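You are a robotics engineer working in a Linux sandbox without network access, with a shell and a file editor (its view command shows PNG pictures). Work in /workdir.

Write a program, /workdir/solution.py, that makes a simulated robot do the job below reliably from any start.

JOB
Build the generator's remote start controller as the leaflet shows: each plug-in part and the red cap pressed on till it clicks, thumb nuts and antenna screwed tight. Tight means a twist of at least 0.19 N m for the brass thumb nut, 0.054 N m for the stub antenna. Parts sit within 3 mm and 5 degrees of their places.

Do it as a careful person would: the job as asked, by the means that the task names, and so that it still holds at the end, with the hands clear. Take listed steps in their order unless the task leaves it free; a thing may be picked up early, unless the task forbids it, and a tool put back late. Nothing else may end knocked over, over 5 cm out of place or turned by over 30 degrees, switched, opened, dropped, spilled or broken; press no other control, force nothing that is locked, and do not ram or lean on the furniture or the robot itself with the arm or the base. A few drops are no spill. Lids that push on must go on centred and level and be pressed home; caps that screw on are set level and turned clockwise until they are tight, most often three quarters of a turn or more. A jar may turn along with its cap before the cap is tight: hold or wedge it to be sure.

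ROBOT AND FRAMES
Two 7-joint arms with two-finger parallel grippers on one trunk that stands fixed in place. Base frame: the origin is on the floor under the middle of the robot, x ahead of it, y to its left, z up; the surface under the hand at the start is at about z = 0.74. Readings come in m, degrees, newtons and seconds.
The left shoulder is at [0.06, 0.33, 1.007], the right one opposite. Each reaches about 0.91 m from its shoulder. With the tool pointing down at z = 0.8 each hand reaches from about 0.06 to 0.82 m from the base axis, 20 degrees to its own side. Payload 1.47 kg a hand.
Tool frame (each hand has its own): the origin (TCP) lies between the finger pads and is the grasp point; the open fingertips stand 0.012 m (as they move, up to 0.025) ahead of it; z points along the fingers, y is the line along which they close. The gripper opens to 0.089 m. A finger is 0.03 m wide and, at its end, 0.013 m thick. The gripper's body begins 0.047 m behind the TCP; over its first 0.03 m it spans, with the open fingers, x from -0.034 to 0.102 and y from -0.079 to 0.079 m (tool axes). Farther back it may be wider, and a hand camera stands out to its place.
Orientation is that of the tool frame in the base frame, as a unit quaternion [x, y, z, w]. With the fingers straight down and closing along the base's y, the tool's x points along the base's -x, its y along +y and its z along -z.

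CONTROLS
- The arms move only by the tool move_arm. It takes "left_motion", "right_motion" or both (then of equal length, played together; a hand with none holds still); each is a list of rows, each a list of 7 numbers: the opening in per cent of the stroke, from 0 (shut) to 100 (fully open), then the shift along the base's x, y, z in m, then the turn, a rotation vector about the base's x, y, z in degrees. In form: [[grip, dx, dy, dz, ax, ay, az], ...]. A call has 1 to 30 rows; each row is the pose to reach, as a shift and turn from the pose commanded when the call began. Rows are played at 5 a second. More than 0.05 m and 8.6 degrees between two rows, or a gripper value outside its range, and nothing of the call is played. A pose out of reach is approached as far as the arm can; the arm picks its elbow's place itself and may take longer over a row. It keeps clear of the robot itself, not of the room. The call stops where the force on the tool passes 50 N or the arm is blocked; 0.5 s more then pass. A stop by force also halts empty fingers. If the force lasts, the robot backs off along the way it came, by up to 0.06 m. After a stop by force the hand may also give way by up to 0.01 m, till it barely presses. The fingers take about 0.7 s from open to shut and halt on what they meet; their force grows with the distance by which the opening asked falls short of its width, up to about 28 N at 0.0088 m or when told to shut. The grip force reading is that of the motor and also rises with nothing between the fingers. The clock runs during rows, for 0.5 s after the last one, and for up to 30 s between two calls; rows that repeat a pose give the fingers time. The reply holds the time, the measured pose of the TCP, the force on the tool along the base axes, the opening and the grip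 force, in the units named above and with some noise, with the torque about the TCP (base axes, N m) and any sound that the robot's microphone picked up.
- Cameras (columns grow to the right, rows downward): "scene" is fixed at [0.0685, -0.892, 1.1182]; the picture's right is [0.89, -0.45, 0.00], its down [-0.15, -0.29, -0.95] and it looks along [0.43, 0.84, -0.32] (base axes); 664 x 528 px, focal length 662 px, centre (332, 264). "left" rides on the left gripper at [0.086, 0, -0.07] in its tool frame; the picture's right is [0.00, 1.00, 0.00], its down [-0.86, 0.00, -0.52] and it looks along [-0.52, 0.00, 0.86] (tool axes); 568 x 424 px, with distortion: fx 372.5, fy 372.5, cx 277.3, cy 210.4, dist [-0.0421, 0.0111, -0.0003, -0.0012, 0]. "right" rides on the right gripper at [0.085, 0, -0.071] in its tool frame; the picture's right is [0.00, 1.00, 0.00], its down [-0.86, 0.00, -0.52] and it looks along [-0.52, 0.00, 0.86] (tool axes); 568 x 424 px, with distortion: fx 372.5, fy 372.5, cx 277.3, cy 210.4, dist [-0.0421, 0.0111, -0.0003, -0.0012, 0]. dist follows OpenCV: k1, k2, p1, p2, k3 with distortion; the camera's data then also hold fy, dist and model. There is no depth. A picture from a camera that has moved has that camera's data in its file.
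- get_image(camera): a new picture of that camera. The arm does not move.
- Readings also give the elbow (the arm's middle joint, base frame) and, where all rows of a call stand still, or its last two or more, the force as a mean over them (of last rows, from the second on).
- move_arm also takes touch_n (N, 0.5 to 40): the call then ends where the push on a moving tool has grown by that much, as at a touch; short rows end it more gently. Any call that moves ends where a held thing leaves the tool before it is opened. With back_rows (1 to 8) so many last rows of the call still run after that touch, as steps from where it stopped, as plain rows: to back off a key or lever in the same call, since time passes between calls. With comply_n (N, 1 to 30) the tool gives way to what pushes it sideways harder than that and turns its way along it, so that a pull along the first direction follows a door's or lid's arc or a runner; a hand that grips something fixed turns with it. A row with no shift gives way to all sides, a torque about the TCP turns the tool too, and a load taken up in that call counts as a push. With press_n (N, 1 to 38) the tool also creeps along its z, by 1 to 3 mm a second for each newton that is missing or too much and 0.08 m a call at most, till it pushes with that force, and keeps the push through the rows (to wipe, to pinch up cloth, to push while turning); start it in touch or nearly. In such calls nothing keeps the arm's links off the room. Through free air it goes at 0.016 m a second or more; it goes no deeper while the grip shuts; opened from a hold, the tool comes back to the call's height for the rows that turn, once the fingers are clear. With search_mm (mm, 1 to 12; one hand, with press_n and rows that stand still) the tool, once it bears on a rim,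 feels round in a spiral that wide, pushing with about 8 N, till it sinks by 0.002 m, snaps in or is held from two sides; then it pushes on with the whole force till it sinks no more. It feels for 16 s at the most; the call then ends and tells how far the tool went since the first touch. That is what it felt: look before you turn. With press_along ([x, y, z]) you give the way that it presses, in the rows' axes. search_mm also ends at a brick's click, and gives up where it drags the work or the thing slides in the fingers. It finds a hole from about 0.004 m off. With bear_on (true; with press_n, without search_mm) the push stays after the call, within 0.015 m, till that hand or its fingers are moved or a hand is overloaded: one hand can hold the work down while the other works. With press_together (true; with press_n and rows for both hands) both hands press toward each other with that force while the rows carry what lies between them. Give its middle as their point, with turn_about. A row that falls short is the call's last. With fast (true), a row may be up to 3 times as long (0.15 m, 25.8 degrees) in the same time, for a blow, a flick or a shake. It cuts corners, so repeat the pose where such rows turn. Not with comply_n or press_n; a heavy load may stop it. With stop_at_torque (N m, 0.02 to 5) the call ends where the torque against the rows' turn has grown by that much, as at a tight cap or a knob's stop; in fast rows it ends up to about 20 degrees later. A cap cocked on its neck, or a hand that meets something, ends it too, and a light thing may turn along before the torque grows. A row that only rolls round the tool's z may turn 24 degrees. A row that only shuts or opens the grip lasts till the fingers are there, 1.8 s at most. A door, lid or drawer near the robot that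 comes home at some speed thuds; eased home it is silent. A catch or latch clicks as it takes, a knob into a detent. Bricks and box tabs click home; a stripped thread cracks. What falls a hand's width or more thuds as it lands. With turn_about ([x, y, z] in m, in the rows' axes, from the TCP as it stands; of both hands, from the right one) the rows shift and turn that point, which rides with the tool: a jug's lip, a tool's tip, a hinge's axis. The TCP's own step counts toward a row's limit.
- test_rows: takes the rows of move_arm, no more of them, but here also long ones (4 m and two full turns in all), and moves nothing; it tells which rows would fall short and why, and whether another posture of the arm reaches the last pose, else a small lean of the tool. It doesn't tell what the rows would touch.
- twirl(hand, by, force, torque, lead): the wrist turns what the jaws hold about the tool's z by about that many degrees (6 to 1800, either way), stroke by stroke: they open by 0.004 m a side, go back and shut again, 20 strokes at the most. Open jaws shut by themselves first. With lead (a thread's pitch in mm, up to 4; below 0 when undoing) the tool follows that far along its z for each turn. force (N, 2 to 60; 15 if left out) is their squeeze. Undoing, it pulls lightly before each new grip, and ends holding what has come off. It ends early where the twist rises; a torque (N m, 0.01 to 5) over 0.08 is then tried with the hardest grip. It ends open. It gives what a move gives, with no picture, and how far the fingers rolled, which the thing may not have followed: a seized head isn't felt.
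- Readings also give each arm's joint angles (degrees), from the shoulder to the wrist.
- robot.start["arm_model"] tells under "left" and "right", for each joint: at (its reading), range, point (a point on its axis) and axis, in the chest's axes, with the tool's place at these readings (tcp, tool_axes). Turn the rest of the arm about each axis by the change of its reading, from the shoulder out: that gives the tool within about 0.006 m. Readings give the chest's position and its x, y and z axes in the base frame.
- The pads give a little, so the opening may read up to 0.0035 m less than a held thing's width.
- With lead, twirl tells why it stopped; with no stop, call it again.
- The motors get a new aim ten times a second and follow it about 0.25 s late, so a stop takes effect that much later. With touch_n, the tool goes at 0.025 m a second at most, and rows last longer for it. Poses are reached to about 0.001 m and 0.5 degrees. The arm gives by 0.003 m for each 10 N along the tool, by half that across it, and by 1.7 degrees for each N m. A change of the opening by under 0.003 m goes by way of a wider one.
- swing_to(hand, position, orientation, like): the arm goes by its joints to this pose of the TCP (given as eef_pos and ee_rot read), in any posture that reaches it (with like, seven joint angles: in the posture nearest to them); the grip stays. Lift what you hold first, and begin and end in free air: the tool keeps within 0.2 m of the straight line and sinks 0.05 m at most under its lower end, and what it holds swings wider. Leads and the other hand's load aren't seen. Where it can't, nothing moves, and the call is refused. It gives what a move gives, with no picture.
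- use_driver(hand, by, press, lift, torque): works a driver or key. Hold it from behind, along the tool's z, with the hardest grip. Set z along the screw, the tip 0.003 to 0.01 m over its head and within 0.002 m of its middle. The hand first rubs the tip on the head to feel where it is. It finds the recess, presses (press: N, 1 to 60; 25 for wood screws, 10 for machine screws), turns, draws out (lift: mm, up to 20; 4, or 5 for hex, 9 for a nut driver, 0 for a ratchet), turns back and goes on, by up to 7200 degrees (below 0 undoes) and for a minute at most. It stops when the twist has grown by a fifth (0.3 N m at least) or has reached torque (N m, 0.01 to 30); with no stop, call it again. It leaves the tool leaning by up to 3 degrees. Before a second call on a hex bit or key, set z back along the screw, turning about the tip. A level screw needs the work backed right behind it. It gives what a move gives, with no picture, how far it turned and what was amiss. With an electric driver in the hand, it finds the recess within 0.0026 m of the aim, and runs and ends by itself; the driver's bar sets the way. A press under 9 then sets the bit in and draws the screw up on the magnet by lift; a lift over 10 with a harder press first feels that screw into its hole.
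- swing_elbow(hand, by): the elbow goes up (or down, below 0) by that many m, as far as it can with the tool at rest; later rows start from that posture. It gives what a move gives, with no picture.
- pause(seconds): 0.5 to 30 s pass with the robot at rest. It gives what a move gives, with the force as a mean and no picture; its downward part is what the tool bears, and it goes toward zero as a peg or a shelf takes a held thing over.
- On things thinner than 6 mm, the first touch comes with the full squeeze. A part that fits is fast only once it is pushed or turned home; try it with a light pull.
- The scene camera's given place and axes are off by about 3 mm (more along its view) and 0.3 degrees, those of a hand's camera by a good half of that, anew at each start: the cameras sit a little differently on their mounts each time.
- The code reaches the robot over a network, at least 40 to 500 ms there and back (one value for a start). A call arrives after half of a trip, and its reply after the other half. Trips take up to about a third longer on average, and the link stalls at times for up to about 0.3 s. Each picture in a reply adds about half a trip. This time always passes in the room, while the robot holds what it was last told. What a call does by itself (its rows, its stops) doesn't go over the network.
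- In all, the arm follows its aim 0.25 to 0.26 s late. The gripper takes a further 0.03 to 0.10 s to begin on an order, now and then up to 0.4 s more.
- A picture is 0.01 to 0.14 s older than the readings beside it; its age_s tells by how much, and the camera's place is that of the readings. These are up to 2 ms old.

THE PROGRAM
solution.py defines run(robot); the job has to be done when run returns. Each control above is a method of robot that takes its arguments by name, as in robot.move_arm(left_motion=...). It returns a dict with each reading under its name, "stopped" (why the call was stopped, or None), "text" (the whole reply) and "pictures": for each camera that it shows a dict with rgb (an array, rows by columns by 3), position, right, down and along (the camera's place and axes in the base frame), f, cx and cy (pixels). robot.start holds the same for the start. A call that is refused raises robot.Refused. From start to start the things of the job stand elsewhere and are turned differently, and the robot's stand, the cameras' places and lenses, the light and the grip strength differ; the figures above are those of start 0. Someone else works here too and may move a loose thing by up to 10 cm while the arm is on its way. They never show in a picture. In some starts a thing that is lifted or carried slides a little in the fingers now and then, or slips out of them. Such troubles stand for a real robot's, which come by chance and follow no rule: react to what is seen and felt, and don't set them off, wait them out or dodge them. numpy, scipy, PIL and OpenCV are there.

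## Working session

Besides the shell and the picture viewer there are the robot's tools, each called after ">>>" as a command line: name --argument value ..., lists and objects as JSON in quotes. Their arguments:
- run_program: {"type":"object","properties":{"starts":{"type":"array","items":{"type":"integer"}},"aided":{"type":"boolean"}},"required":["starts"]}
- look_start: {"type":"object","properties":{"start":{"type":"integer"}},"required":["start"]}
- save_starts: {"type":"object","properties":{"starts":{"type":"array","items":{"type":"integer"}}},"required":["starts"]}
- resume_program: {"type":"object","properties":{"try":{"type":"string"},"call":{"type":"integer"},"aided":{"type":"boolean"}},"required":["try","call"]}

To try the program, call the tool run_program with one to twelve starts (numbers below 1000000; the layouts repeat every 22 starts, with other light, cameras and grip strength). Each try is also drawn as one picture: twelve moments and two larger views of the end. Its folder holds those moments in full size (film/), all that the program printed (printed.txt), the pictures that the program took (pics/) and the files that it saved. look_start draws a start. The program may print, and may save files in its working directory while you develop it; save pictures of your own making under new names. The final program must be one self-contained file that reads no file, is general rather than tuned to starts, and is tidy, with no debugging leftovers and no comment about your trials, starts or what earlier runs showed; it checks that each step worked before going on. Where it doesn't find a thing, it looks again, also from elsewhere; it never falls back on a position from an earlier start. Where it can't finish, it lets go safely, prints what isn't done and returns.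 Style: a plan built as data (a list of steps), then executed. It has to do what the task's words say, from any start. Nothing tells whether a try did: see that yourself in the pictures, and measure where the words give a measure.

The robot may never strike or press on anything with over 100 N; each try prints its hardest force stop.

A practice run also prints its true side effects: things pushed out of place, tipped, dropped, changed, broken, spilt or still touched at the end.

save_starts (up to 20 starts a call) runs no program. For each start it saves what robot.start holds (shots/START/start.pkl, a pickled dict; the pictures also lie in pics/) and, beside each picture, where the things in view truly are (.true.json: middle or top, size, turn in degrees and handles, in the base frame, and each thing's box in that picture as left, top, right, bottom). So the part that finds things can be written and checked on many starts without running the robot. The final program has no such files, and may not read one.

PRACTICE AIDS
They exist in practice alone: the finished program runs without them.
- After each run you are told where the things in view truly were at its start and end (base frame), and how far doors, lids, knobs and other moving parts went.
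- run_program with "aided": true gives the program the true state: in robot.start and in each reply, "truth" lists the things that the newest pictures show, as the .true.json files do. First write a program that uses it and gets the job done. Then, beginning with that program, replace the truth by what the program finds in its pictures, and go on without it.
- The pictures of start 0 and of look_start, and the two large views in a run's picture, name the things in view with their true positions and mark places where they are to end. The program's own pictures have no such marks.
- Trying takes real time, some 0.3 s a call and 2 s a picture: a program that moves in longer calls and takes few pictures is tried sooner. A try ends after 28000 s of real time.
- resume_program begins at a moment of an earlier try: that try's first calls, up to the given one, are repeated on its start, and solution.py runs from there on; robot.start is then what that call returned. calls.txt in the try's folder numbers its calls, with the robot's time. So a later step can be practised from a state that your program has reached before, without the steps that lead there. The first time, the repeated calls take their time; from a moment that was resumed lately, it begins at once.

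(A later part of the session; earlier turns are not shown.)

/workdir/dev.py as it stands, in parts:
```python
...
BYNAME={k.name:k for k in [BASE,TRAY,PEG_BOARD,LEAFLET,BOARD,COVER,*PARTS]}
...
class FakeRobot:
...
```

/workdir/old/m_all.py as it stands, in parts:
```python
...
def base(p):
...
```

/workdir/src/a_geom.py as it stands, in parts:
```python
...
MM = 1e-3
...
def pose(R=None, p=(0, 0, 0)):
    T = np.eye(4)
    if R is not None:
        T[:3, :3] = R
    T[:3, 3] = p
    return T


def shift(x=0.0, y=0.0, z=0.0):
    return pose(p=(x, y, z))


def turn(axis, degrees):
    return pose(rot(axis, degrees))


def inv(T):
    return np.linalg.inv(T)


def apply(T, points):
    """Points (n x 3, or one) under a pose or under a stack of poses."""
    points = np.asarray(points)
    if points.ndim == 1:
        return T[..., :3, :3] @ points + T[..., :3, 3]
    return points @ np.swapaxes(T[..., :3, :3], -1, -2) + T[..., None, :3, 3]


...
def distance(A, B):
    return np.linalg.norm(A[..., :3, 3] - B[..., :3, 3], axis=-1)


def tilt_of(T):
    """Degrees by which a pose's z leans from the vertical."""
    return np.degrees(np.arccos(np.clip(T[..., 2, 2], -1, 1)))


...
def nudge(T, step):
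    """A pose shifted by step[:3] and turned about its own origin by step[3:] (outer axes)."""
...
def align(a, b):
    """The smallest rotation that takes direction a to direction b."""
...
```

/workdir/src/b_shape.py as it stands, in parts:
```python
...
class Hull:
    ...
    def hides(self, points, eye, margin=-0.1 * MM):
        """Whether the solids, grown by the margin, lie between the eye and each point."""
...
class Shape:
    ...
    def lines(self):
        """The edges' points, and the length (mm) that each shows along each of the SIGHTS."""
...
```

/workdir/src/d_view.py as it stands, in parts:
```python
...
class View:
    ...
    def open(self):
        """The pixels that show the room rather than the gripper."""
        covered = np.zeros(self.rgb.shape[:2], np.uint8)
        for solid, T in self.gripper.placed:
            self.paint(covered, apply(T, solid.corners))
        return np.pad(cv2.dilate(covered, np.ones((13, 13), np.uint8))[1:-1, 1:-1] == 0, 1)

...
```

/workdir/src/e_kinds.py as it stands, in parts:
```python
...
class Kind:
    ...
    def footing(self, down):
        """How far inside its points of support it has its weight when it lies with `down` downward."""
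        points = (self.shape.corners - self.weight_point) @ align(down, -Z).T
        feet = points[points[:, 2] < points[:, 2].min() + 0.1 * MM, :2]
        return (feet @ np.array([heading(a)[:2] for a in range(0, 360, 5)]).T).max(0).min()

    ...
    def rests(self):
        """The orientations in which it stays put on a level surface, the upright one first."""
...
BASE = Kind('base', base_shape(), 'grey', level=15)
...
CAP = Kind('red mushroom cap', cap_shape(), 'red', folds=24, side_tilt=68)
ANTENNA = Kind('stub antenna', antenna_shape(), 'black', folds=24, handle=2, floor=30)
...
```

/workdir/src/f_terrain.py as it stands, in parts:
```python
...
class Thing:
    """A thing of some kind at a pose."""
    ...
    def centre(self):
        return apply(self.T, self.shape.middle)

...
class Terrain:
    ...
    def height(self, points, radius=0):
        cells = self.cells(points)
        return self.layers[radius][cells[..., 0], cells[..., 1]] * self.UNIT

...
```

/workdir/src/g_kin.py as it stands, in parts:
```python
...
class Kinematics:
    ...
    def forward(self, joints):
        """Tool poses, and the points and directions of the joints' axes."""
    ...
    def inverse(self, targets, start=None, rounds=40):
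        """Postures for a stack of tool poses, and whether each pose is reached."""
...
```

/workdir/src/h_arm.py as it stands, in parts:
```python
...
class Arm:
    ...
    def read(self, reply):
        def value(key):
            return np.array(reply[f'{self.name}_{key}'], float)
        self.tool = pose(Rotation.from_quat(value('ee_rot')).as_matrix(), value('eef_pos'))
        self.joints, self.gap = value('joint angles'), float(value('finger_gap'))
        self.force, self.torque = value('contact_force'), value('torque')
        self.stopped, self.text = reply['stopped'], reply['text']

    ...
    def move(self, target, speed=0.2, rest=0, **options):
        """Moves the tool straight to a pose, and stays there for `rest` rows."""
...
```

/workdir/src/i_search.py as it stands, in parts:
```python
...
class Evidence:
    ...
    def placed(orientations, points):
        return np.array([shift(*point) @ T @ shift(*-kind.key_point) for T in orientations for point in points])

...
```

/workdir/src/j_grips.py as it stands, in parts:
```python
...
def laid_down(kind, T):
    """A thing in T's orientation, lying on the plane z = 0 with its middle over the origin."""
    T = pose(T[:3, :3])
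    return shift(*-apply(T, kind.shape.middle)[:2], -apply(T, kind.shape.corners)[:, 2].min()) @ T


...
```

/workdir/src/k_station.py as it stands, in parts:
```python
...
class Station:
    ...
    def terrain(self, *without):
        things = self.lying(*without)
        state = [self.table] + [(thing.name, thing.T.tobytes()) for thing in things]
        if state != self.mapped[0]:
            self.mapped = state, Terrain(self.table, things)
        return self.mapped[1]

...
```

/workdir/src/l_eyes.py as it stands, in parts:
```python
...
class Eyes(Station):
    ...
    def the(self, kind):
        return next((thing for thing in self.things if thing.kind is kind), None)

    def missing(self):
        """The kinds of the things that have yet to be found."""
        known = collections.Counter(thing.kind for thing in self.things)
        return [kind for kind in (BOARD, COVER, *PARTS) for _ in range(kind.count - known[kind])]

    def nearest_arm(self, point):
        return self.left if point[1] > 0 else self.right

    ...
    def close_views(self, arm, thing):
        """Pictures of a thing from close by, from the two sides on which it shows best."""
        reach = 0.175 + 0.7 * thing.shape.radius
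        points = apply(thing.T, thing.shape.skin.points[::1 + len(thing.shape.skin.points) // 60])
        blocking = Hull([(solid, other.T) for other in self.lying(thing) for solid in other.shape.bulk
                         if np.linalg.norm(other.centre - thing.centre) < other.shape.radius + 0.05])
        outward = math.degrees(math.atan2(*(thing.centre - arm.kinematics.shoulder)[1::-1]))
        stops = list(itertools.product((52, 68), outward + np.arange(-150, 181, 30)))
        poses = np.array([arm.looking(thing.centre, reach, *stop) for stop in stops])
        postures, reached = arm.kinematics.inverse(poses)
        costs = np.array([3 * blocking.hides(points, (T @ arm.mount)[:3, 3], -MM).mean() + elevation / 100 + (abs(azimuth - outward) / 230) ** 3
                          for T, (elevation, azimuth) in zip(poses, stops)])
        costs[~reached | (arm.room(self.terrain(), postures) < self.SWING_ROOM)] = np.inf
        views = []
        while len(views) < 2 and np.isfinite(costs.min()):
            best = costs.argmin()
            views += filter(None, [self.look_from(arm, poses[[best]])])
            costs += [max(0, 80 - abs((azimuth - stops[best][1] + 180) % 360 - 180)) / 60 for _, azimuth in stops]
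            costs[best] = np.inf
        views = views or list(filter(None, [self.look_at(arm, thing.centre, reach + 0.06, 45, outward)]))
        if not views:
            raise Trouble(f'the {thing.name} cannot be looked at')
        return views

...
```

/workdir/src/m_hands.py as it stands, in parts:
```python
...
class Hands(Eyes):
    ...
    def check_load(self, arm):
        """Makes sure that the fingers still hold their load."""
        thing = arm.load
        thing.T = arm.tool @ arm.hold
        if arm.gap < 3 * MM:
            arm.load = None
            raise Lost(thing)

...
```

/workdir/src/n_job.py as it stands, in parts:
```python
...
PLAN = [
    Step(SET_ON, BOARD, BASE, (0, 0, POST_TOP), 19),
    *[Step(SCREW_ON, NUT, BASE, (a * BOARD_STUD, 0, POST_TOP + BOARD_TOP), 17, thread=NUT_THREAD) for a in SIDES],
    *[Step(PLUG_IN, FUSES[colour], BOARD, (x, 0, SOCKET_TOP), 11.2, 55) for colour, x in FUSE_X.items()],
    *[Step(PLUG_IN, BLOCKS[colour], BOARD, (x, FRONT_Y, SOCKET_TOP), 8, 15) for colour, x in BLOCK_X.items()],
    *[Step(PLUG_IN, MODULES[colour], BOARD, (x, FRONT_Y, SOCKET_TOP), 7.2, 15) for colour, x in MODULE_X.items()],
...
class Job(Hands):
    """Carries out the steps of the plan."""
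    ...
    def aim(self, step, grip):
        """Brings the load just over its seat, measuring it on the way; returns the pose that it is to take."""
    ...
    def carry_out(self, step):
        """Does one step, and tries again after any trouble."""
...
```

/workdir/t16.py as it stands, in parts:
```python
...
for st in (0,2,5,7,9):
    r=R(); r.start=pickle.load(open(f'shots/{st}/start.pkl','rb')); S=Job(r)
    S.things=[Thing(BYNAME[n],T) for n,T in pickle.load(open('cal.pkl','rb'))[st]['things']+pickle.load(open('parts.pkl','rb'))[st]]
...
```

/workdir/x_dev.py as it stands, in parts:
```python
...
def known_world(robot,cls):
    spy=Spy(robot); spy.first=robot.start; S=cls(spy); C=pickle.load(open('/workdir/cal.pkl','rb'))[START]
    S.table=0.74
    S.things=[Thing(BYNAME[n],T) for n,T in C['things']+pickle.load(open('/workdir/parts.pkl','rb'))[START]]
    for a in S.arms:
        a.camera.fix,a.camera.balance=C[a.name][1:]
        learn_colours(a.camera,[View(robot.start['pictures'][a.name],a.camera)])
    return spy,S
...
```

```bash
cd /workdir; python3 - <<'E'
f='src/l_eyes.py'; s=open(f).read()
a='''        costs = np.array([3 * blocking.hides(points, (T @ arm.mount)[:3, 3], -MM).mean() + elevation / 100 + (abs(azimuth - outward) / 230) ** 3
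                          for T, (elevation, azimuth) in zip(poses, stops)])
'''
b='''        costs = np.array([3 * blocking.hides(points, (T @ arm.mount)[:3, 3], -MM).mean() for T in poses])
        costs += [elevation / 100 + abs(azimuth - outward) / 600 + 0.5 * (abs(azimuth - outward) > 125) for elevation, azimuth in stops]
'''
assert a in s; open(f,'w').write(s.replace(a,b))
E
cat > sim.py <<'E'
"""planner-only simulation: python3 sim.py LAYOUT[:seed] ..."""
from dev import *
import traceback
class SimArm(Arm):
    between=0
    def call(s,*a,**k): raise RuntimeError
    def play(s,steps,openings=None,**o):
        steps=np.asarray(steps,float); T=nudge(s.tool,steps[-1]); q,ok=s.kinematics.inverse(T[None],s.joints,rounds=25)
        s.stopped=None; s.tool,s.joints=T,q[0]
        if not ok[0] and distance(s.kinematics.forward(q)[0][0],T)>3*MM: s.notes.append('SHORT')
        s.gap=max(s.opening,s.between if s.opening==0 else 0)
    def swing(s,target,joints): s.tool,s.joints,s.stopped=target,joints,None
    def picture(s): return 1
class Sim(Job):
    TRIES=4
    def inspect(s,thing): s.close_views(s.nearest_arm(thing.centre),thing)
    def still_there(s,*a): return True
    def measure_hold(s,arm): s.check_load(arm)
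    def take(s,thing,grip):
        grip.arm.between=grip.width
        s.notes.append(f"{thing.name.split()[-1][:3]}{tilt_of(thing.T):.0f}:{grip.arm.name[0]}{180-tilt_of(grip.start@grip.pose):.0f}/{180-tilt_of(grip.goal@grip.pose):.0f} w{grip.width*1e3:.0f} f{grip.firmness:.1f} s{grip.slack*1e3:.0f}")
        s.count+=1; Job.take(s,thing,grip)
    def put_down(s,arm,goal):
        thing=arm.load; Job.put_down(s,arm,goal); k=thing.kind
        down=-goal[2,:3]; rests=[r@sy for r in k.rests for sy in k.symmetries]; r=max(rests,key=lambda r:-r[2,:3]@down)
        R=align(goal[:3,:3]@-r[2,:3],-Z)@goal[:3,:3]; c=apply(goal,k.shape.middle)
        thing.T=shift(c[0],c[1],float(s.terrain(thing).height(c)))@laid_down(k,pose(R)); s.notes.append(f"->({c[0]:.2f},{c[1]:.2f})")
    def start(s,step,grip,depth,force):
        goal=s.aim(step,grip); arm=grip.arm; arm.move(goal@inv(arm.hold)); arm.clicked=True; s.check_load(arm)
        return SimpleNamespace(thing=arm.load,arm=arm,goal=goal,width=arm.gap,turned=1e4,doubtful=False)
    def check_place(s,step,placed): placed.thing.T=placed.goal
    def run_down(s,placed,thread,tool,span): s.notes.append(f'span{span} j{placed.arm.joints[6]:.0f}'); return True
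    def recover(s,t):
        for a in s.arms: a.load=None
SimArm.twirl=lambda s,*a,**k:(720,False)
Arm_=Arm; Arm=SimArm
CAL,PARTS_=pickle.load(open('cal.pkl','rb')),pickle.load(open('parts.pkl','rb'))
def world(st,seed):
    r=FakeRobot(); r.start=pickle.load(open(f'shots/{st}/start.pkl','rb')); S=Sim(r)
    S.things=[Thing(BYNAME[n],T) for n,T in CAL[st]['things']+PARTS_[st]]
    rng=np.random.default_rng(seed or 0); base=S.the(BASE).centre
    for k in S.missing():
        S.things.append(Thing(k,shift(-1,0,0)))
    for t in S.things:
        if t.kind.large or not (t.centre[0]<0 or seed and rng.random()<0.5 and t.kind is not ANTENNA): continue
        while True:
            p=np.array([base[0]+rng.uniform(-0.13,0.26),base[1]+rng.uniform(-0.5,0.5),0.74]); rests=[r for r in t.kind.rests if t.kind.footing(-r[2,:3])>1.5*MM or t.kind.round and tilt_of(r)<100 and t.kind is not CAP]
            T=shift(*p)@laid_down(t.kind,turn(Z,rng.uniform(0,360))@rests[rng.integers(len(rests))])
            if S.terrain(t).height(apply(T,t.shape.outside),3).max()<0.7405: t.T=T; break
    return S
for a in sys.argv[1:]:
    st,_,seed=a.partition(':'); S=world(int(st),int(seed or 0)); t0=time.process_time(); S.count=0; lines=[]
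    for k,step in enumerate(PLAN):
        S.notes=S.left.notes=S.right.notes=[]; n=S.count
        import io; buf=io.StringIO()
        try:
            with contextlib.redirect_stdout(buf): S.carry_out(step)
        except Trouble as e: S.notes.append('GAVEUP'); S.recover(None)
        except Exception: S.notes.append(traceback.format_exc()); S.recover(None)
        tr=buf.getvalue().strip().split('\n')
        weak=any(float(x)<0.55 for x in re.findall(r' f(-?[\d.]+)',' '.join(S.notes)))
        if tr[0] or S.count-n>3 or weak or 'SHORT' in S.notes or 'Traceback' in S.notes[-1] or os.environ.get('V'): lines.append(f"  {k}: {' '.join(S.notes)[:520]} {set(x.split(': ')[-1] for x in tr if x) or ''}")
    print(a,'base',S.the(BASE).centre[:2].round(2),'takes',S.count,'cpu',round(time.process_time()-t0)); print('\n'.join(lines),flush=True)
E
(timeout 560 python3 sim.py 17 15 > v/s1.txt 2>&1 &  timeout 560 python3 sim.py 16 19 > v/s2.txt 2>&1; wait); cat v/s1.txt v/s2.txt
```

```text
17 base [0.35 0.  ] takes 0 cpu 6
  0: Traceback (most recent call last):
  File "/workdir/sim.py", line 57, in <module>
    with contextlib.redirect_stdout(buf): S.carry_out(step)
                                          ~~~~~~~~~~~^^^^^^
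  File "/workdir/src/n_job.py", line 301, in carry_out
    placed = placed or put(step, self.fetch(step))
                                 ~~~~~~~~~~^^^^^^
  File "/workdir/src/n_job.py", line 64, in fetch
    self.inspect(thing)
    ~~~~~~~~~~~~^^^^^^^
  File "/workdir/sim.py", line 16, in inspect
    def inspect(s, 
  1: Traceback (most recent call last):
  File "/workdir/sim.py", line 57, in <module>
    with contextlib.redirect_stdout(buf): S.carry_out(step)
                                          ~~~~~~~~~~~^^^^^^
  File "/workdir/src/n_job.py", line 301, in carry_out
    placed = placed or put(step, self.fetch(step))
                                 ~~~~~~~~~~^^^^^^
  File "/workdir/src/n_job.py", line 64, in fetch
    self.inspect(thing)
    ~~~~~~~~~~~~^^^^^^^
  File "/workdir/sim.py", line 16, in inspect
    def inspect(s, 
  2: Traceback (most recent call last):
  File "/workdir/sim.py", line 57, in <module>
    with contextlib.redirect_stdout(buf): S.carry_out(step)
                                          ~~~~~~~~~~~^^^^^^
  File "/workdir/src/n_job.py", line 301, in carry_out
    placed = placed or put(step, self.fetch(step))
                                 ~~~~~~~~~~^^^^^^
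  File "/workdir/src/n_job.py", line 64, in fetch
    self.inspect(thing)
    ~~~~~~~~~~~~^^^^^^^
  File "/workdir/sim.py", line 16, in inspect
    def inspect(s, 
  3: Traceback (most recent call last):
  File "/workdir/sim.py", line 57, in <module>
    with contextlib.redirect_stdout(buf): S.carry_out(step)
                                          ~~~~~~~~~~~^^^^^^
  File "/workdir/src/n_job.py", line 301, in carry_out
    placed = placed or put(step, self.fetch(step))
                                 ~~~~~~~~~~^^^^^^
  File "/workdir/src/n_job.py", line 64, in fetch
    self.inspect(thing)
    ~~~~~~~~~~~~^^^^^^^
  File "/workdir/sim.py", line 16, in inspect
    def inspect(s, 
  4: Traceback (most recent call last):
  File "/workdir/sim.py", line 57, in <module>
    with contextlib.redirect_stdout(buf): S.carry_out(step)
                                          ~~~~~~~~~~~^^^^^^
  File "/workdir/src/n_job.py", line 301, in carry_out
    placed = placed or put(step, self.fetch(step))
                                 ~~~~~~~~~~^^^^^^
  File "/workdir/src/n_job.py", line 64, in fetch
    self.inspect(thing)
    ~~~~~~~~~~~~^^^^^^^
  File "/workdir/sim.py", line 16, in inspect
    def inspect(s, 
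  5: Traceback (most recent call last):
  File "/workdir/sim.py", line 57, in <module>
    with contextlib.redirect_stdout(buf): S.carry_out(step)
                                          ~~~~~~~~~~~^^^^^^
  File "/workdir/src/n_job.py", line 301, in carry_out
    placed = placed or put(step, self.fetch(step))
                                 ~~~~~~~~~~^^^^^^
  File "/workdir/src/n_job.py", line 64, in fetch
    self.inspect(thing)
    ~~~~~~~~~~~~^^^^^^^
  File "/workdir/sim.py", line 16, in inspect
    def inspect(s, 
  6: Traceback (most recent call last):
  File "/workdir/sim.py", line 57, in <module>
    with contextlib.redirect_stdout(buf): S.carry_out(step)
                                          ~~~~~~~~~~~^^^^^^
  File "/workdir/src/n_job.py", line 301, in carry_out
    placed = placed or put(step, self.fetch(step))
                                 ~~~~~~~~~~^^^^^^
  File "/workdir/src/n_job.py", line 64, in fetch
    self.inspect(thing)
    ~~~~~~~~~~~~^^^^^^^
  File "/workdir/sim.py", line 16, in inspect
    def inspect(s, 
  7: Traceback (most recent call last):
  File "/workdir/sim.py", line 57, in <module>
    with contextlib.redirect_stdout(buf): S.carry_out(step)
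                                          ~~~~~~~~~~~^^^^^^
  File "/workdir/src/n_job.py", line 301, in carry_out
    placed = placed or put(step, self.fetch(step))
                                 ~~~~~~~~~~^^^^^^
  File "/workdir/src/n_job.py", line 64, in fetch
    self.inspect(thing)
    ~~~~~~~~~~~~^^^^^^^
  File "/workdir/sim.py", line 16, in inspect
    def inspect(s, 
  8: Traceback (most recent call last):
  File "/workdir/sim.py", line 57, in <module>
    with contextlib.redirect_stdout(buf): S.carry_out(step)
                                          ~~~~~~~~~~~^^^^^^
  File "/workdir/src/n_job.py", line 301, in carry_out
    placed = placed or put(step, self.fetch(step))
                                 ~~~~~~~~~~^^^^^^
  File "/workdir/src/n_job.py", line 64, in fetch
    self.inspect(thing)
    ~~~~~~~~~~~~^^^^^^^
  File "/workdir/sim.py", line 16, in inspect
    def inspect(s, 
  9: Traceback (most recent call last):
  File "/workdir/sim.py", line 57, in <module>
    with contextlib.redirect_stdout(buf): S.carry_out(step)
                                          ~~~~~~~~~~~^^^^^^
  File "/workdir/src/n_job.py", line 301, in carry_out
    placed = placed or put(step, self.fetch(step))
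                                 ~~~~~~~~~~^^^^^^
  File "/workdir/src/n_job.py", line 64, in fetch
    self.inspect(thing)
    ~~~~~~~~~~~~^^^^^^^
  File "/workdir/sim.py", line 16, in inspect
    def inspect(s, 
  10: Traceback (most recent call last):
  File "/workdir/sim.py", line 57, in <module>
    with contextlib.redirect_stdout(buf): S.carry_out(step)
                                          ~~~~~~~~~~~^^^^^^
  File "/workdir/src/n_job.py", line 301, in carry_out
    placed = placed or put(step, self.fetch(step))
                                 ~~~~~~~~~~^^^^^^
  File "/workdir/src/n_job.py", line 64, in fetch
    self.inspect(thing)
    ~~~~~~~~~~~~^^^^^^^
  File "/workdir/sim.py", line 16, in inspect
    def inspect(s, 
  11: Traceback (most recent call last):
  File "/workdir/sim.py", line 57, in <module>
    with contextlib.redirect_stdout(buf): S.carry_out(step)
                                          ~~~~~~~~~~~^^^^^^
  File "/workdir/src/n_job.py", line 301, in carry_out
    placed = placed or put(step, self.fetch(step))
                                 ~~~~~~~~~~^^^^^^
  File "/workdir/src/n_job.py", line 64, in fetch
    self.inspect(thing)
    ~~~~~~~~~~~~^^^^^^^
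  File "/workdir/sim.py", line 16, in inspect
    def inspect(s, 
  12: Traceback (most recent call last):
  File "/workdir/sim.py", line 57, in <module>
    with contextlib.redirect_stdout(buf): S.carry_out(step)
                                          ~~~~~~~~~~~^^^^^^
  File "/workdir/src/n_job.py", line 301, in carry_out
    placed = placed or put(step, self.fetch(step))
                                 ~~~~~~~~~~^^^^^^
  File "/workdir/src/n_job.py", line 64, in fetch
    self.inspect(thing)
    ~~~~~~~~~~~~^^^^^^^
  File "/workdir/sim.py", line 16, in inspect
    def inspect(s, 
  13: Traceback (most recent call last):
  File "/workdir/sim.py", line 57, in <module>
    with contextlib.redirect_stdout(buf): S.carry_out(step)
                                          ~~~~~~~~~~~^^^^^^
  File "/workdir/src/n_job.py", line 301, in carry_out
    placed = placed or put(step, self.fetch(step))
                                 ~~~~~~~~~~^^^^^^
  File "/workdir/src/n_job.py", line 64, in fetch
    self.inspect(thing)
    ~~~~~~~~~~~~^^^^^^^
  File "/workdir/sim.py", line 16, in inspect
    def inspect(s, 
  14: Traceback (most recent call last):
  File "/workdir/sim.py", line 57, in <module>
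    with contextlib.redirect_stdout(buf): S.carry_out(step)
                                          ~~~~~~~~~~~^^^^^^
  File "/workdir/src/n_job.py", line 301, in carry_out
    placed = placed or put(step, self.fetch(step))
                                 ~~~~~~~~~~^^^^^^
  File "/workdir/src/n_job.py", line 64, in fetch
    self.inspect(thing)
    ~~~~~~~~~~~~^^^^^^^
  File "/workdir/sim.py", line 16, in inspect
    def inspect(s, 
  15: Traceback (most recent call last):
  File "/workdir/sim.py", line 57, in <module>
    with contextlib.redirect_stdout(buf): S.carry_out(step)
                                          ~~~~~~~~~~~^^^^^^
  File "/workdir/src/n_job.py", line 301, in carry_out
    placed = placed or put(step, self.fetch(step))
                                 ~~~~~~~~~~^^^^^^
  File "/workdir/src/n_job.py", line 64, in fetch
    self.inspect(thing)
    ~~~~~~~~~~~~^^^^^^^
  File "/workdir/sim.py", line 16, in inspect
    def inspect(s, 
  16: Traceback (most recent call last):
  File "/workdir/sim.py", line 57, in <module>
    with contextlib.redirect_stdout(buf): S.carry_out(step)
                                          ~~~~~~~~~~~^^^^^^
  File "/workdir/src/n_job.py", line 301, in carry_out
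    placed = placed or put(step, self.fetch(step))
                                 ~~~~~~~~~~^^^^^^
  File "/workdir/src/n_job.py", line 64, in fetch
    self.inspect(thing)
    ~~~~~~~~~~~~^^^^^^^
  File "/workdir/sim.py", line 16, in inspect
    def inspect(s, 
  17: Traceback (most recent call last):
  File "/workdir/sim.py", line 57, in <module>
    with contextlib.redirect_stdout(buf): S.carry_out(step)
                                          ~~~~~~~~~~~^^^^^^
  File "/workdir/src/n_job.py", line 301, in carry_out
    placed = placed or put(step, self.fetch(step))
                                 ~~~~~~~~~~^^^^^^
  File "/workdir/src/n_job.py", line 64, in fetch
    self.inspect(thing)
    ~~~~~~~~~~~~^^^^^^^
  File "/workdir/sim.py", line 16, in inspect
    def inspect(s, 
  18: Traceback (most recent call last):
  File "/workdir/sim.py", line 57, in <module>
    with contextlib.redirect_stdout(buf): S.carry_out(step)
                                          ~~~~~~~~~~~^^^^^^
  File "/workdir/src/n_job.py", line 301, in carry_out
    placed = placed or put(step, self.fetch(step))
                                 ~~~~~~~~~~^^^^^^
  File "/workdir/src/n_job.py", line 64, in fetch
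    self.inspect(thing)
    ~~~~~~~~~~~~^^^^^^^
  File "/workdir/sim.py", line 16, in inspect
    def inspect(s, 
  19: Traceback (most recent call last):
  File "/workdir/sim.py", line 57, in <module>
    with contextlib.redirect_stdout(buf): S.carry_out(step)
                                          ~~~~~~~~~~~^^^^^^
  File "/workdir/src/n_job.py", line 301, in carry_out
    placed = placed or put(step, self.fetch(step))
                                 ~~~~~~~~~~^^^^^^
  File "/workdir/src/n_job.py", line 64, in fetch
    self.inspect(thing)
    ~~~~~~~~~~~~^^^^^^^
  File "/workdir/sim.py", line 16, in inspect
    def inspect(s, 
15 base [ 0.55 -0.05] takes 0 cpu 5
  0: Traceback (most recent call last):
  File "/workdir/sim.py", line 57, in <module>
    with contextlib.redirect_stdout(buf): S.carry_out(step)
                                          ~~~~~~~~~~~^^^^^^
  File "/workdir/src/n_job.py", line 301, in carry_out
    placed = placed or put(step, self.fetch(step))
                                 ~~~~~~~~~~^^^^^^
  File "/workdir/src/n_job.py", line 64, in fetch
    self.inspect(thing)
    ~~~~~~~~~~~~^^^^^^^
  File "/workdir/sim.py", line 16, in inspect
    def inspect(s, 
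  1: Traceback (most recent call last):
  File "/workdir/sim.py", line 57, in <module>
    with contextlib.redirect_stdout(buf): S.carry_out(step)
                                          ~~~~~~~~~~~^^^^^^
  File "/workdir/src/n_job.py", line 301, in carry_out
    placed = placed or put(step, self.fetch(step))
                                 ~~~~~~~~~~^^^^^^
  File "/workdir/src/n_job.py", line 64, in fetch
    self.inspect(thing)
    ~~~~~~~~~~~~^^^^^^^
  File "/workdir/sim.py", line 16, in inspect
    def inspect(s, 
  2: Traceback (most recent call last):
  File "/workdir/sim.py", line 57, in <module>
    with contextlib.redirect_stdout(buf): S.carry_out(step)
                                          ~~~~~~~~~~~^^^^^^
  File "/workdir/src/n_job.py", line 301, in carry_out
    placed = placed or put(step, self.fetch(step))
                                 ~~~~~~~~~~^^^^^^
  File "/workdir/src/n_job.py", line 64, in fetch
    self.inspect(thing)
    ~~~~~~~~~~~~^^^^^^^
  File "/workdir/sim.py", line 16, in inspect
    def inspect(s, 
  3: Traceback (most recent call last):
  File "/workdir/sim.py", line 57, in <module>
    with contextlib.redirect_stdout(buf): S.carry_out(step)
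                                          ~~~~~~~~~~~^^^^^^
  File "/workdir/src/n_job.py", line 301, in carry_out
    placed = placed or put(step, self.fetch(step))
                                 ~~~~~~~~~~^^^^^^
  File "/workdir/src/n_job.py", line 64, in fetch
    self.inspect(thing)
    ~~~~~~~~~~~~^^^^^^^
  File "/workdir/sim.py", line 16, in inspect
    def inspect(s, 
  4: Traceback (most recent call last):
  File "/workdir/sim.py", line 57, in <module>
    with contextlib.redirect_stdout(buf): S.carry_out(step)
                                          ~~~~~~~~~~~^^^^^^
  File "/workdir/src/n_job.py", line 301, in carry_out
    placed = placed or put(step, self.fetch(step))
                                 ~~~~~~~~~~^^^^^^
  File "/workdir/src/n_job.py", line 64, in fetch
    self.inspect(thing)
    ~~~~~~~~~~~~^^^^^^^
  File "/workdir/sim.py", line 16, in inspect
    def inspect(s, 
  5: Traceback (most recent call last):
  File "/workdir/sim.py", line 57, in <module>
    with contextlib.redirect_stdout(buf): S.carry_out(step)
                                          ~~~~~~~~~~~^^^^^^
  File "/workdir/src/n_job.py", line 301, in carry_out
    placed = placed or put(step, self.fetch(step))
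                                 ~~~~~~~~~~^^^^^^
  File "/workdir/src/n_job.py", line 64, in fetch
    self.inspect(thing)
    ~~~~~~~~~~~~^^^^^^^
  File "/workdir/sim.py", line 16, in inspect
    def inspect(s, 
  6: Traceback (most recent call last):
  File "/workdir/sim.py", line 57, in <module>
    with contextlib.redirect_stdout(buf): S.carry_out(step)
                                          ~~~~~~~~~~~^^^^^^
  File "/workdir/src/n_job.py", line 301, in carry_out
    placed = placed or put(step, self.fetch(step))
                                 ~~~~~~~~~~^^^^^^
  File "/workdir/src/n_job.py", line 64, in fetch
    self.inspect(thing)
    ~~~~~~~~~~~~^^^^^^^
  File "/workdir/sim.py", line 16, in inspect
    def inspect(s, 
  7: Traceback (most recent call last):
  File "/workdir/sim.py", line 57, in <module>
    with contextlib.redirect_stdout(buf): S.carry_out(step)
                                          ~~~~~~~~~~~^^^^^^
  File "/workdir/src/n_job.py", line 301, in carry_out
    placed = placed or put(step, self.fetch(step))
                                 ~~~~~~~~~~^^^^^^
  File "/workdir/src/n_job.py", line 64, in fetch
    self.inspect(thing)
    ~~~~~~~~~~~~^^^^^^^
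  File "/workdir/sim.py", line 16, in inspect
    def inspect(s, 
  8: Traceback (most recent call last):
  File "/workdir/sim.py", line 57, in <module>
    with contextlib.redirect_stdout(buf): S.carry_out(step)
                                          ~~~~~~~~~~~^^^^^^
< truncated lines 343-623 >
...src/n_job.py", line 64, in fetch
    self.inspect(thing)
    ~~~~~~~~~~~~^^^^^^^
  File "/workdir/sim.py", line 16, in inspect
    def inspect(s, 
  12: Traceback (most recent call last):
  File "/workdir/sim.py", line 57, in <module>
    with contextlib.redirect_stdout(buf): S.carry_out(step)
                                          ~~~~~~~~~~~^^^^^^
  File "/workdir/src/n_job.py", line 301, in carry_out
    placed = placed or put(step, self.fetch(step))
                                 ~~~~~~~~~~^^^^^^
  File "/workdir/src/n_job.py", line 64, in fetch
    self.inspect(thing)
    ~~~~~~~~~~~~^^^^^^^
  File "/workdir/sim.py", line 16, in inspect
    def inspect(s, 
  13: Traceback (most recent call last):
  File "/workdir/sim.py", line 57, in <module>
    with contextlib.redirect_stdout(buf): S.carry_out(step)
                                          ~~~~~~~~~~~^^^^^^
  File "/workdir/src/n_job.py", line 301, in carry_out
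    placed = placed or put(step, self.fetch(step))
                                 ~~~~~~~~~~^^^^^^
  File "/workdir/src/n_job.py", line 64, in fetch
    self.inspect(thing)
    ~~~~~~~~~~~~^^^^^^^
  File "/workdir/sim.py", line 16, in inspect
    def inspect(s, 
  14: Traceback (most recent call last):
  File "/workdir/sim.py", line 57, in <module>
    with contextlib.redirect_stdout(buf): S.carry_out(step)
                                          ~~~~~~~~~~~^^^^^^
  File "/workdir/src/n_job.py", line 301, in carry_out
    placed = placed or put(step, self.fetch(step))
                                 ~~~~~~~~~~^^^^^^
  File "/workdir/src/n_job.py", line 64, in fetch
    self.inspect(thing)
    ~~~~~~~~~~~~^^^^^^^
  File "/workdir/sim.py", line 16, in inspect
    def inspect(s, 
  15: Traceback (most recent call last):
  File "/workdir/sim.py", line 57, in <module>
    with contextlib.redirect_stdout(buf): S.carry_out(step)
                                          ~~~~~~~~~~~^^^^^^
  File "/workdir/src/n_job.py", line 301, in carry_out
    placed = placed or put(step, self.fetch(step))
                                 ~~~~~~~~~~^^^^^^
  File "/workdir/src/n_job.py", line 64, in fetch
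    self.inspect(thing)
    ~~~~~~~~~~~~^^^^^^^
  File "/workdir/sim.py", line 16, in inspect
    def inspect(s, 
  16: Traceback (most recent call last):
  File "/workdir/sim.py", line 57, in <module>
    with contextlib.redirect_stdout(buf): S.carry_out(step)
                                          ~~~~~~~~~~~^^^^^^
  File "/workdir/src/n_job.py", line 301, in carry_out
    placed = placed or put(step, self.fetch(step))
                                 ~~~~~~~~~~^^^^^^
  File "/workdir/src/n_job.py", line 64, in fetch
    self.inspect(thing)
    ~~~~~~~~~~~~^^^^^^^
  File "/workdir/sim.py", line 16, in inspect
    def inspect(s, 
  17: Traceback (most recent call last):
  File "/workdir/sim.py", line 57, in <module>
    with contextlib.redirect_stdout(buf): S.carry_out(step)
                                          ~~~~~~~~~~~^^^^^^
  File "/workdir/src/n_job.py", line 301, in carry_out
    placed = placed or put(step, self.fetch(step))
                                 ~~~~~~~~~~^^^^^^
  File "/workdir/src/n_job.py", line 64, in fetch
    self.inspect(thing)
    ~~~~~~~~~~~~^^^^^^^
  File "/workdir/sim.py", line 16, in inspect
    def inspect(s, 
  18: Traceback (most recent call last):
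  File "/workdir/sim.py", line 57, in <module>
    with contextlib.redirect_stdout(buf): S.carry_out(step)
                                          ~~~~~~~~~~~^^^^^^
  File "/workdir/src/n_job.py", line 301, in carry_out
    placed = placed or put(step, self.fetch(step))
                                 ~~~~~~~~~~^^^^^^
  File "/workdir/src/n_job.py", line 64, in fetch
    self.inspect(thing)
    ~~~~~~~~~~~~^^^^^^^
  File "/workdir/sim.py", line 16, in inspect
    def inspect(s, 
  19: Traceback (most recent call last):
  File "/workdir/sim.py", line 57, in <module>
    with contextlib.redirect_stdout(buf): S.carry_out(step)
                                          ~~~~~~~~~~~^^^^^^
  File "/workdir/src/n_job.py", line 301, in carry_out
    placed = placed or put(step, self.fetch(step))
                                 ~~~~~~~~~~^^^^^^
  File "/workdir/src/n_job.py", line 64, in fetch
    self.inspect(thing)
    ~~~~~~~~~~~~^^^^^^^
  File "/workdir/sim.py", line 16, in inspect
    def inspect(s, 
19 base [ 0.54 -0.  ] takes 0 cpu 5
  0: Traceback (most recent call last):
  File "/workdir/sim.py", line 57, in <module>
    with contextlib.redirect_stdout(buf): S.carry_out(step)
                                          ~~~~~~~~~~~^^^^^^
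  File "/workdir/src/n_job.py", line 301, in carry_out
    placed = placed or put(step, self.fetch(step))
                                 ~~~~~~~~~~^^^^^^
  File "/workdir/src/n_job.py", line 64, in fetch
    self.inspect(thing)
    ~~~~~~~~~~~~^^^^^^^
  File "/workdir/sim.py", line 16, in inspect
    def inspect(s, 
  1: Traceback (most recent call last):
  File "/workdir/sim.py", line 57, in <module>
    with contextlib.redirect_stdout(buf): S.carry_out(step)
                                          ~~~~~~~~~~~^^^^^^
  File "/workdir/src/n_job.py", line 301, in carry_out
    placed = placed or put(step, self.fetch(step))
                                 ~~~~~~~~~~^^^^^^
  File "/workdir/src/n_job.py", line 64, in fetch
    self.inspect(thing)
    ~~~~~~~~~~~~^^^^^^^
  File "/workdir/sim.py", line 16, in inspect
    def inspect(s, 
  2: Traceback (most recent call last):
  File "/workdir/sim.py", line 57, in <module>
    with contextlib.redirect_stdout(buf): S.carry_out(step)
                                          ~~~~~~~~~~~^^^^^^
  File "/workdir/src/n_job.py", line 301, in carry_out
    placed = placed or put(step, self.fetch(step))
                                 ~~~~~~~~~~^^^^^^
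  File "/workdir/src/n_job.py", line 64, in fetch
    self.inspect(thing)
    ~~~~~~~~~~~~^^^^^^^
  File "/workdir/sim.py", line 16, in inspect
    def inspect(s, 
  3: Traceback (most recent call last):
  File "/workdir/sim.py", line 57, in <module>
    with contextlib.redirect_stdout(buf): S.carry_out(step)
                                          ~~~~~~~~~~~^^^^^^
  File "/workdir/src/n_job.py", line 301, in carry_out
    placed = placed or put(step, self.fetch(step))
                                 ~~~~~~~~~~^^^^^^
  File "/workdir/src/n_job.py", line 64, in fetch
    self.inspect(thing)
    ~~~~~~~~~~~~^^^^^^^
  File "/workdir/sim.py", line 16, in inspect
    def inspect(s, 
  4: Traceback (most recent call last):
  File "/workdir/sim.py", line 57, in <module>
    with contextlib.redirect_stdout(buf): S.carry_out(step)
                                          ~~~~~~~~~~~^^^^^^
  File "/workdir/src/n_job.py", line 301, in carry_out
    placed = placed or put(step, self.fetch(step))
                                 ~~~~~~~~~~^^^^^^
  File "/workdir/src/n_job.py", line 64, in fetch
    self.inspect(thing)
    ~~~~~~~~~~~~^^^^^^^
  File "/workdir/sim.py", line 16, in inspect
    def inspect(s, 
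  5: Traceback (most recent call last):
  File "/workdir/sim.py", line 57, in <module>
    with contextlib.redirect_stdout(buf): S.carry_out(step)
                                          ~~~~~~~~~~~^^^^^^
  File "/workdir/src/n_job.py", line 301, in carry_out
    placed = placed or put(step, self.fetch(step))
                                 ~~~~~~~~~~^^^^^^
  File "/workdir/src/n_job.py", line 64, in fetch
    self.inspect(thing)
    ~~~~~~~~~~~~^^^^^^^
  File "/workdir/sim.py", line 16, in inspect
    def inspect(s, 
  6: Traceback (most recent call last):
  File "/workdir/sim.py", line 57, in <module>
    with contextlib.redirect_stdout(buf): S.carry_out(step)
                                          ~~~~~~~~~~~^^^^^^
  File "/workdir/src/n_job.py", line 301, in carry_out
    placed = placed or put(step, self.fetch(step))
                                 ~~~~~~~~~~^^^^^^
  File "/workdir/src/n_job.py", line 64, in fetch
    self.inspect(thing)
    ~~~~~~~~~~~~^^^^^^^
  File "/workdir/sim.py", line 16, in inspect
    def inspect(s, 
  7: Traceback (most recent call last):
  File "/workdir/sim.py", line 57, in <module>
    with contextlib.redirect_stdout(buf): S.carry_out(step)
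                                          ~~~~~~~~~~~^^^^^^
  File "/workdir/src/n_job.py", line 301, in carry_out
    placed = placed or put(step, self.fetch(step))
                                 ~~~~~~~~~~^^^^^^
  File "/workdir/src/n_job.py", line 64, in fetch
    self.inspect(thing)
    ~~~~~~~~~~~~^^^^^^^
  File "/workdir/sim.py", line 16, in inspect
    def inspect(s, 
  8: Traceback (most recent call last):
  File "/workdir/sim.py", line 57, in <module>
    with contextlib.redirect_stdout(buf): S.carry_out(step)
                                          ~~~~~~~~~~~^^^^^^
  File "/workdir/src/n_job.py", line 301, in carry_out
    placed = placed or put(step, self.fetch(step))
                                 ~~~~~~~~~~^^^^^^
  File "/workdir/src/n_job.py", line 64, in fetch
    self.inspect(thing)
    ~~~~~~~~~~~~^^^^^^^
  File "/workdir/sim.py", line 16, in inspect
    def inspect(s, 
  9: Traceback (most recent call last):
  File "/workdir/sim.py", line 57, in <module>
    with contextlib.redirect_stdout(buf): S.carry_out(step)
                                          ~~~~~~~~~~~^^^^^^
  File "/workdir/src/n_job.py", line 301, in carry_out
    placed = placed or put(step, self.fetch(step))
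                                 ~~~~~~~~~~^^^^^^
  File "/workdir/src/n_job.py", line 64, in fetch
    self.inspect(thing)
    ~~~~~~~~~~~~^^^^^^^
  File "/workdir/sim.py", line 16, in inspect
    def inspect(s, 
  10: Traceback (most recent call last):
  File "/workdir/sim.py", line 57, in <module>
    with contextlib.redirect_stdout(buf): S.carry_out(step)
                                          ~~~~~~~~~~~^^^^^^
  File "/workdir/src/n_job.py", line 301, in carry_out
    placed = placed or put(step, self.fetch(step))
                                 ~~~~~~~~~~^^^^^^
  File "/workdir/src/n_job.py", line 64, in fetch
    self.inspect(thing)
    ~~~~~~~~~~~~^^^^^^^
  File "/workdir/sim.py", line 16, in inspect
    def inspect(s, 
  11: Traceback (most recent call last):
  File "/workdir/sim.py", line 57, in <module>
    with contextlib.redirect_stdout(buf): S.carry_out(step)
                                          ~~~~~~~~~~~^^^^^^
  File "/workdir/src/n_job.py", line 301, in carry_out
    placed = placed or put(step, self.fetch(step))
                                 ~~~~~~~~~~^^^^^^
  File "/workdir/src/n_job.py", line 64, in fetch
    self.inspect(thing)
    ~~~~~~~~~~~~^^^^^^^
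  File "/workdir/sim.py", line 16, in inspect
    def inspect(s, 
  12: Traceback (most recent call last):
  File "/workdir/sim.py", line 57, in <module>
    with contextlib.redirect_stdout(buf): S.carry_out(step)
                                          ~~~~~~~~~~~^^^^^^
  File "/workdir/src/n_job.py", line 301, in carry_out
    placed = placed or put(step, self.fetch(step))
                                 ~~~~~~~~~~^^^^^^
  File "/workdir/src/n_job.py", line 64, in fetch
    self.inspect(thing)
    ~~~~~~~~~~~~^^^^^^^
  File "/workdir/sim.py", line 16, in inspect
    def inspect(s, 
  13: Traceback (most recent call last):
  File "/workdir/sim.py", line 57, in <module>
    with contextlib.redirect_stdout(buf): S.carry_out(step)
                                          ~~~~~~~~~~~^^^^^^
  File "/workdir/src/n_job.py", line 301, in carry_out
    placed = placed or put(step, self.fetch(step))
                                 ~~~~~~~~~~^^^^^^
  File "/workdir/src/n_job.py", line 64, in fetch
    self.inspect(thing)
    ~~~~~~~~~~~~^^^^^^^
  File "/workdir/sim.py", line 16, in inspect
    def inspect(s, 
  14: Traceback (most recent call last):
  File "/workdir/sim.py", line 57, in <module>
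    with contextlib.redirect_stdout(buf): S.carry_out(step)
                                          ~~~~~~~~~~~^^^^^^
  File "/workdir/src/n_job.py", line 301, in carry_out
    placed = placed or put(step, self.fetch(step))
                                 ~~~~~~~~~~^^^^^^
  File "/workdir/src/n_job.py", line 64, in fetch
    self.inspect(thing)
    ~~~~~~~~~~~~^^^^^^^
  File "/workdir/sim.py", line 16, in inspect
    def inspect(s, 
  15: Traceback (most recent call last):
  File "/workdir/sim.py", line 57, in <module>
    with contextlib.redirect_stdout(buf): S.carry_out(step)
                                          ~~~~~~~~~~~^^^^^^
  File "/workdir/src/n_job.py", line 301, in carry_out
    placed = placed or put(step, self.fetch(step))
                                 ~~~~~~~~~~^^^^^^
  File "/workdir/src/n_job.py", line 64, in fetch
    self.inspect(thing)
    ~~~~~~~~~~~~^^^^^^^
  File "/workdir/sim.py", line 16, in inspect
    def inspect(s, 
  16: Traceback (most recent call last):
  File "/workdir/sim.py", line 57, in <module>
    with contextlib.redirect_stdout(buf): S.carry_out(step)
                                          ~~~~~~~~~~~^^^^^^
  File "/workdir/src/n_job.py", line 301, in carry_out
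    placed = placed or put(step, self.fetch(step))
                                 ~~~~~~~~~~^^^^^^
  File "/workdir/src/n_job.py", line 64, in fetch
    self.inspect(thing)
    ~~~~~~~~~~~~^^^^^^^
  File "/workdir/sim.py", line 16, in inspect
    def inspect(s, 
  17: Traceback (most recent call last):
  File "/workdir/sim.py", line 57, in <module>
    with contextlib.redirect_stdout(buf): S.carry_out(step)
                                          ~~~~~~~~~~~^^^^^^
  File "/workdir/src/n_job.py", line 301, in carry_out
    placed = placed or put(step, self.fetch(step))
                                 ~~~~~~~~~~^^^^^^
  File "/workdir/src/n_job.py", line 64, in fetch
    self.inspect(thing)
    ~~~~~~~~~~~~^^^^^^^
  File "/workdir/sim.py", line 16, in inspect
    def inspect(s, 
  18: Traceback (most recent call last):
  File "/workdir/sim.py", line 57, in <module>
    with contextlib.redirect_stdout(buf): S.carry_out(step)
                                          ~~~~~~~~~~~^^^^^^
  File "/workdir/src/n_job.py", line 301, in carry_out
    placed = placed or put(step, self.fetch(step))
                                 ~~~~~~~~~~^^^^^^
  File "/workdir/src/n_job.py", line 64, in fetch
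    self.inspect(thing)
    ~~~~~~~~~~~~^^^^^^^
  File "/workdir/sim.py", line 16, in inspect
    def inspect(s, 
  19: Traceback (most recent call last):
  File "/workdir/sim.py", line 57, in <module>
    with contextlib.redirect_stdout(buf): S.carry_out(step)
                                          ~~~~~~~~~~~^^^^^^
  File "/workdir/src/n_job.py", line 301, in carry_out
    placed = placed or put(step, self.fetch(step))
                                 ~~~~~~~~~~^^^^^^
  File "/workdir/src/n_job.py", line 64, in fetch
    self.inspect(thing)
    ~~~~~~~~~~~~^^^^^^^
  File "/workdir/sim.py", line 16, in inspect
    def inspect(s, 
```

```bash
cd /workdir; sed -i "s/        except Exception: S.notes.append(traceback.format_exc()); S.recover(None)/        except Exception: print(k,traceback.format_exc()[-420:]); sys.exit()/; s/ or 'Traceback' in S.notes\[-1\]//" sim.py; timeout 100 python3 sim.py 17 2>&1 | head -c 1500
```

```text
0 ^^
              orientation=Rotation.from_matrix(target[:3, :3]).as_quat().tolist(), like=joints.tolist())
              ^^^^^^^^^^^^^^^^^^^^^^^^^^^^^^^^^^^^^^^^^^^^^^^^^^^^^^^^^^^^^^^^^^^^^^^^^^^^^^^^^^^^^^^^^^
  File "/workdir/src/h_arm.py", line 40, in call
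    reply = getattr(self.robot, control)(**arguments)
            ~~~~~~~^^^^^^^^^^^^^^^^^^^^^
AttributeError: 'FakeRobot' object has no attribute 'swing_to'
```

```bash
cd /workdir; sed -i "s/^Arm_=Arm; Arm=SimArm/import dev; dev.Arm=SimArm/" sim.py; (timeout 560 python3 sim.py 17 15 > v/s1.txt 2>&1 &  timeout 560 python3 sim.py 16 19 > v/s2.txt 2>&1; wait); cat v/s1.txt v/s2.txt | head -c 6000
```

```text
17 base [0.35 0.  ] takes 18 cpu 126
  3: GAVEUP {'the yellow blade fuse cannot be gripped where it lies'}
  18: GAVEUP {'the red mushroom cap cannot be looked at'}
  19: GAVEUP {'the stub antenna cannot be looked at'}
15 base [ 0.55 -0.05] takes 26 cpu 98
  3: fus87:r15/15 w32 f0.1 s6 ->(0.60,-0.38) fus87:r62/25 w29 f0.8 s6 
  6: fus87:l0/0 w29 f0.5 s2 ->(0.48,0.30) fus87:r62/25 w29 f0.8 s6 
16 base [0.5  0.05] takes 24 cpu 165
  3: GAVEUP {'the yellow blade fuse cannot be gripped where it lies'}
  10: mod178:l0/0 w36 f1.2 s2 ->(0.52,0.34) mod180:l60/41 w36 f0.4 s6 ->(0.52,0.34) mod79:l34/45 w36 f1.6 s6 ->(0.46,0.34) mod0:l0/0 w26 f1.6 s6 
  18: GAVEUP {'the red mushroom cap cannot be looked at'}
  19: GAVEUP {'the stub antenna cannot be looked at'}
19 base [ 0.54 -0.  ] takes 25 cpu 122
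  4: fus87:r0/0 w33 f0.3 s6 ->(0.52,-0.32) fus87:r62/25 w29 f0.8 s6 
  18: GAVEUP {'the red mushroom cap cannot be looked at'}
  19: GAVEUP {'the stub antenna cannot be looked at'}
```

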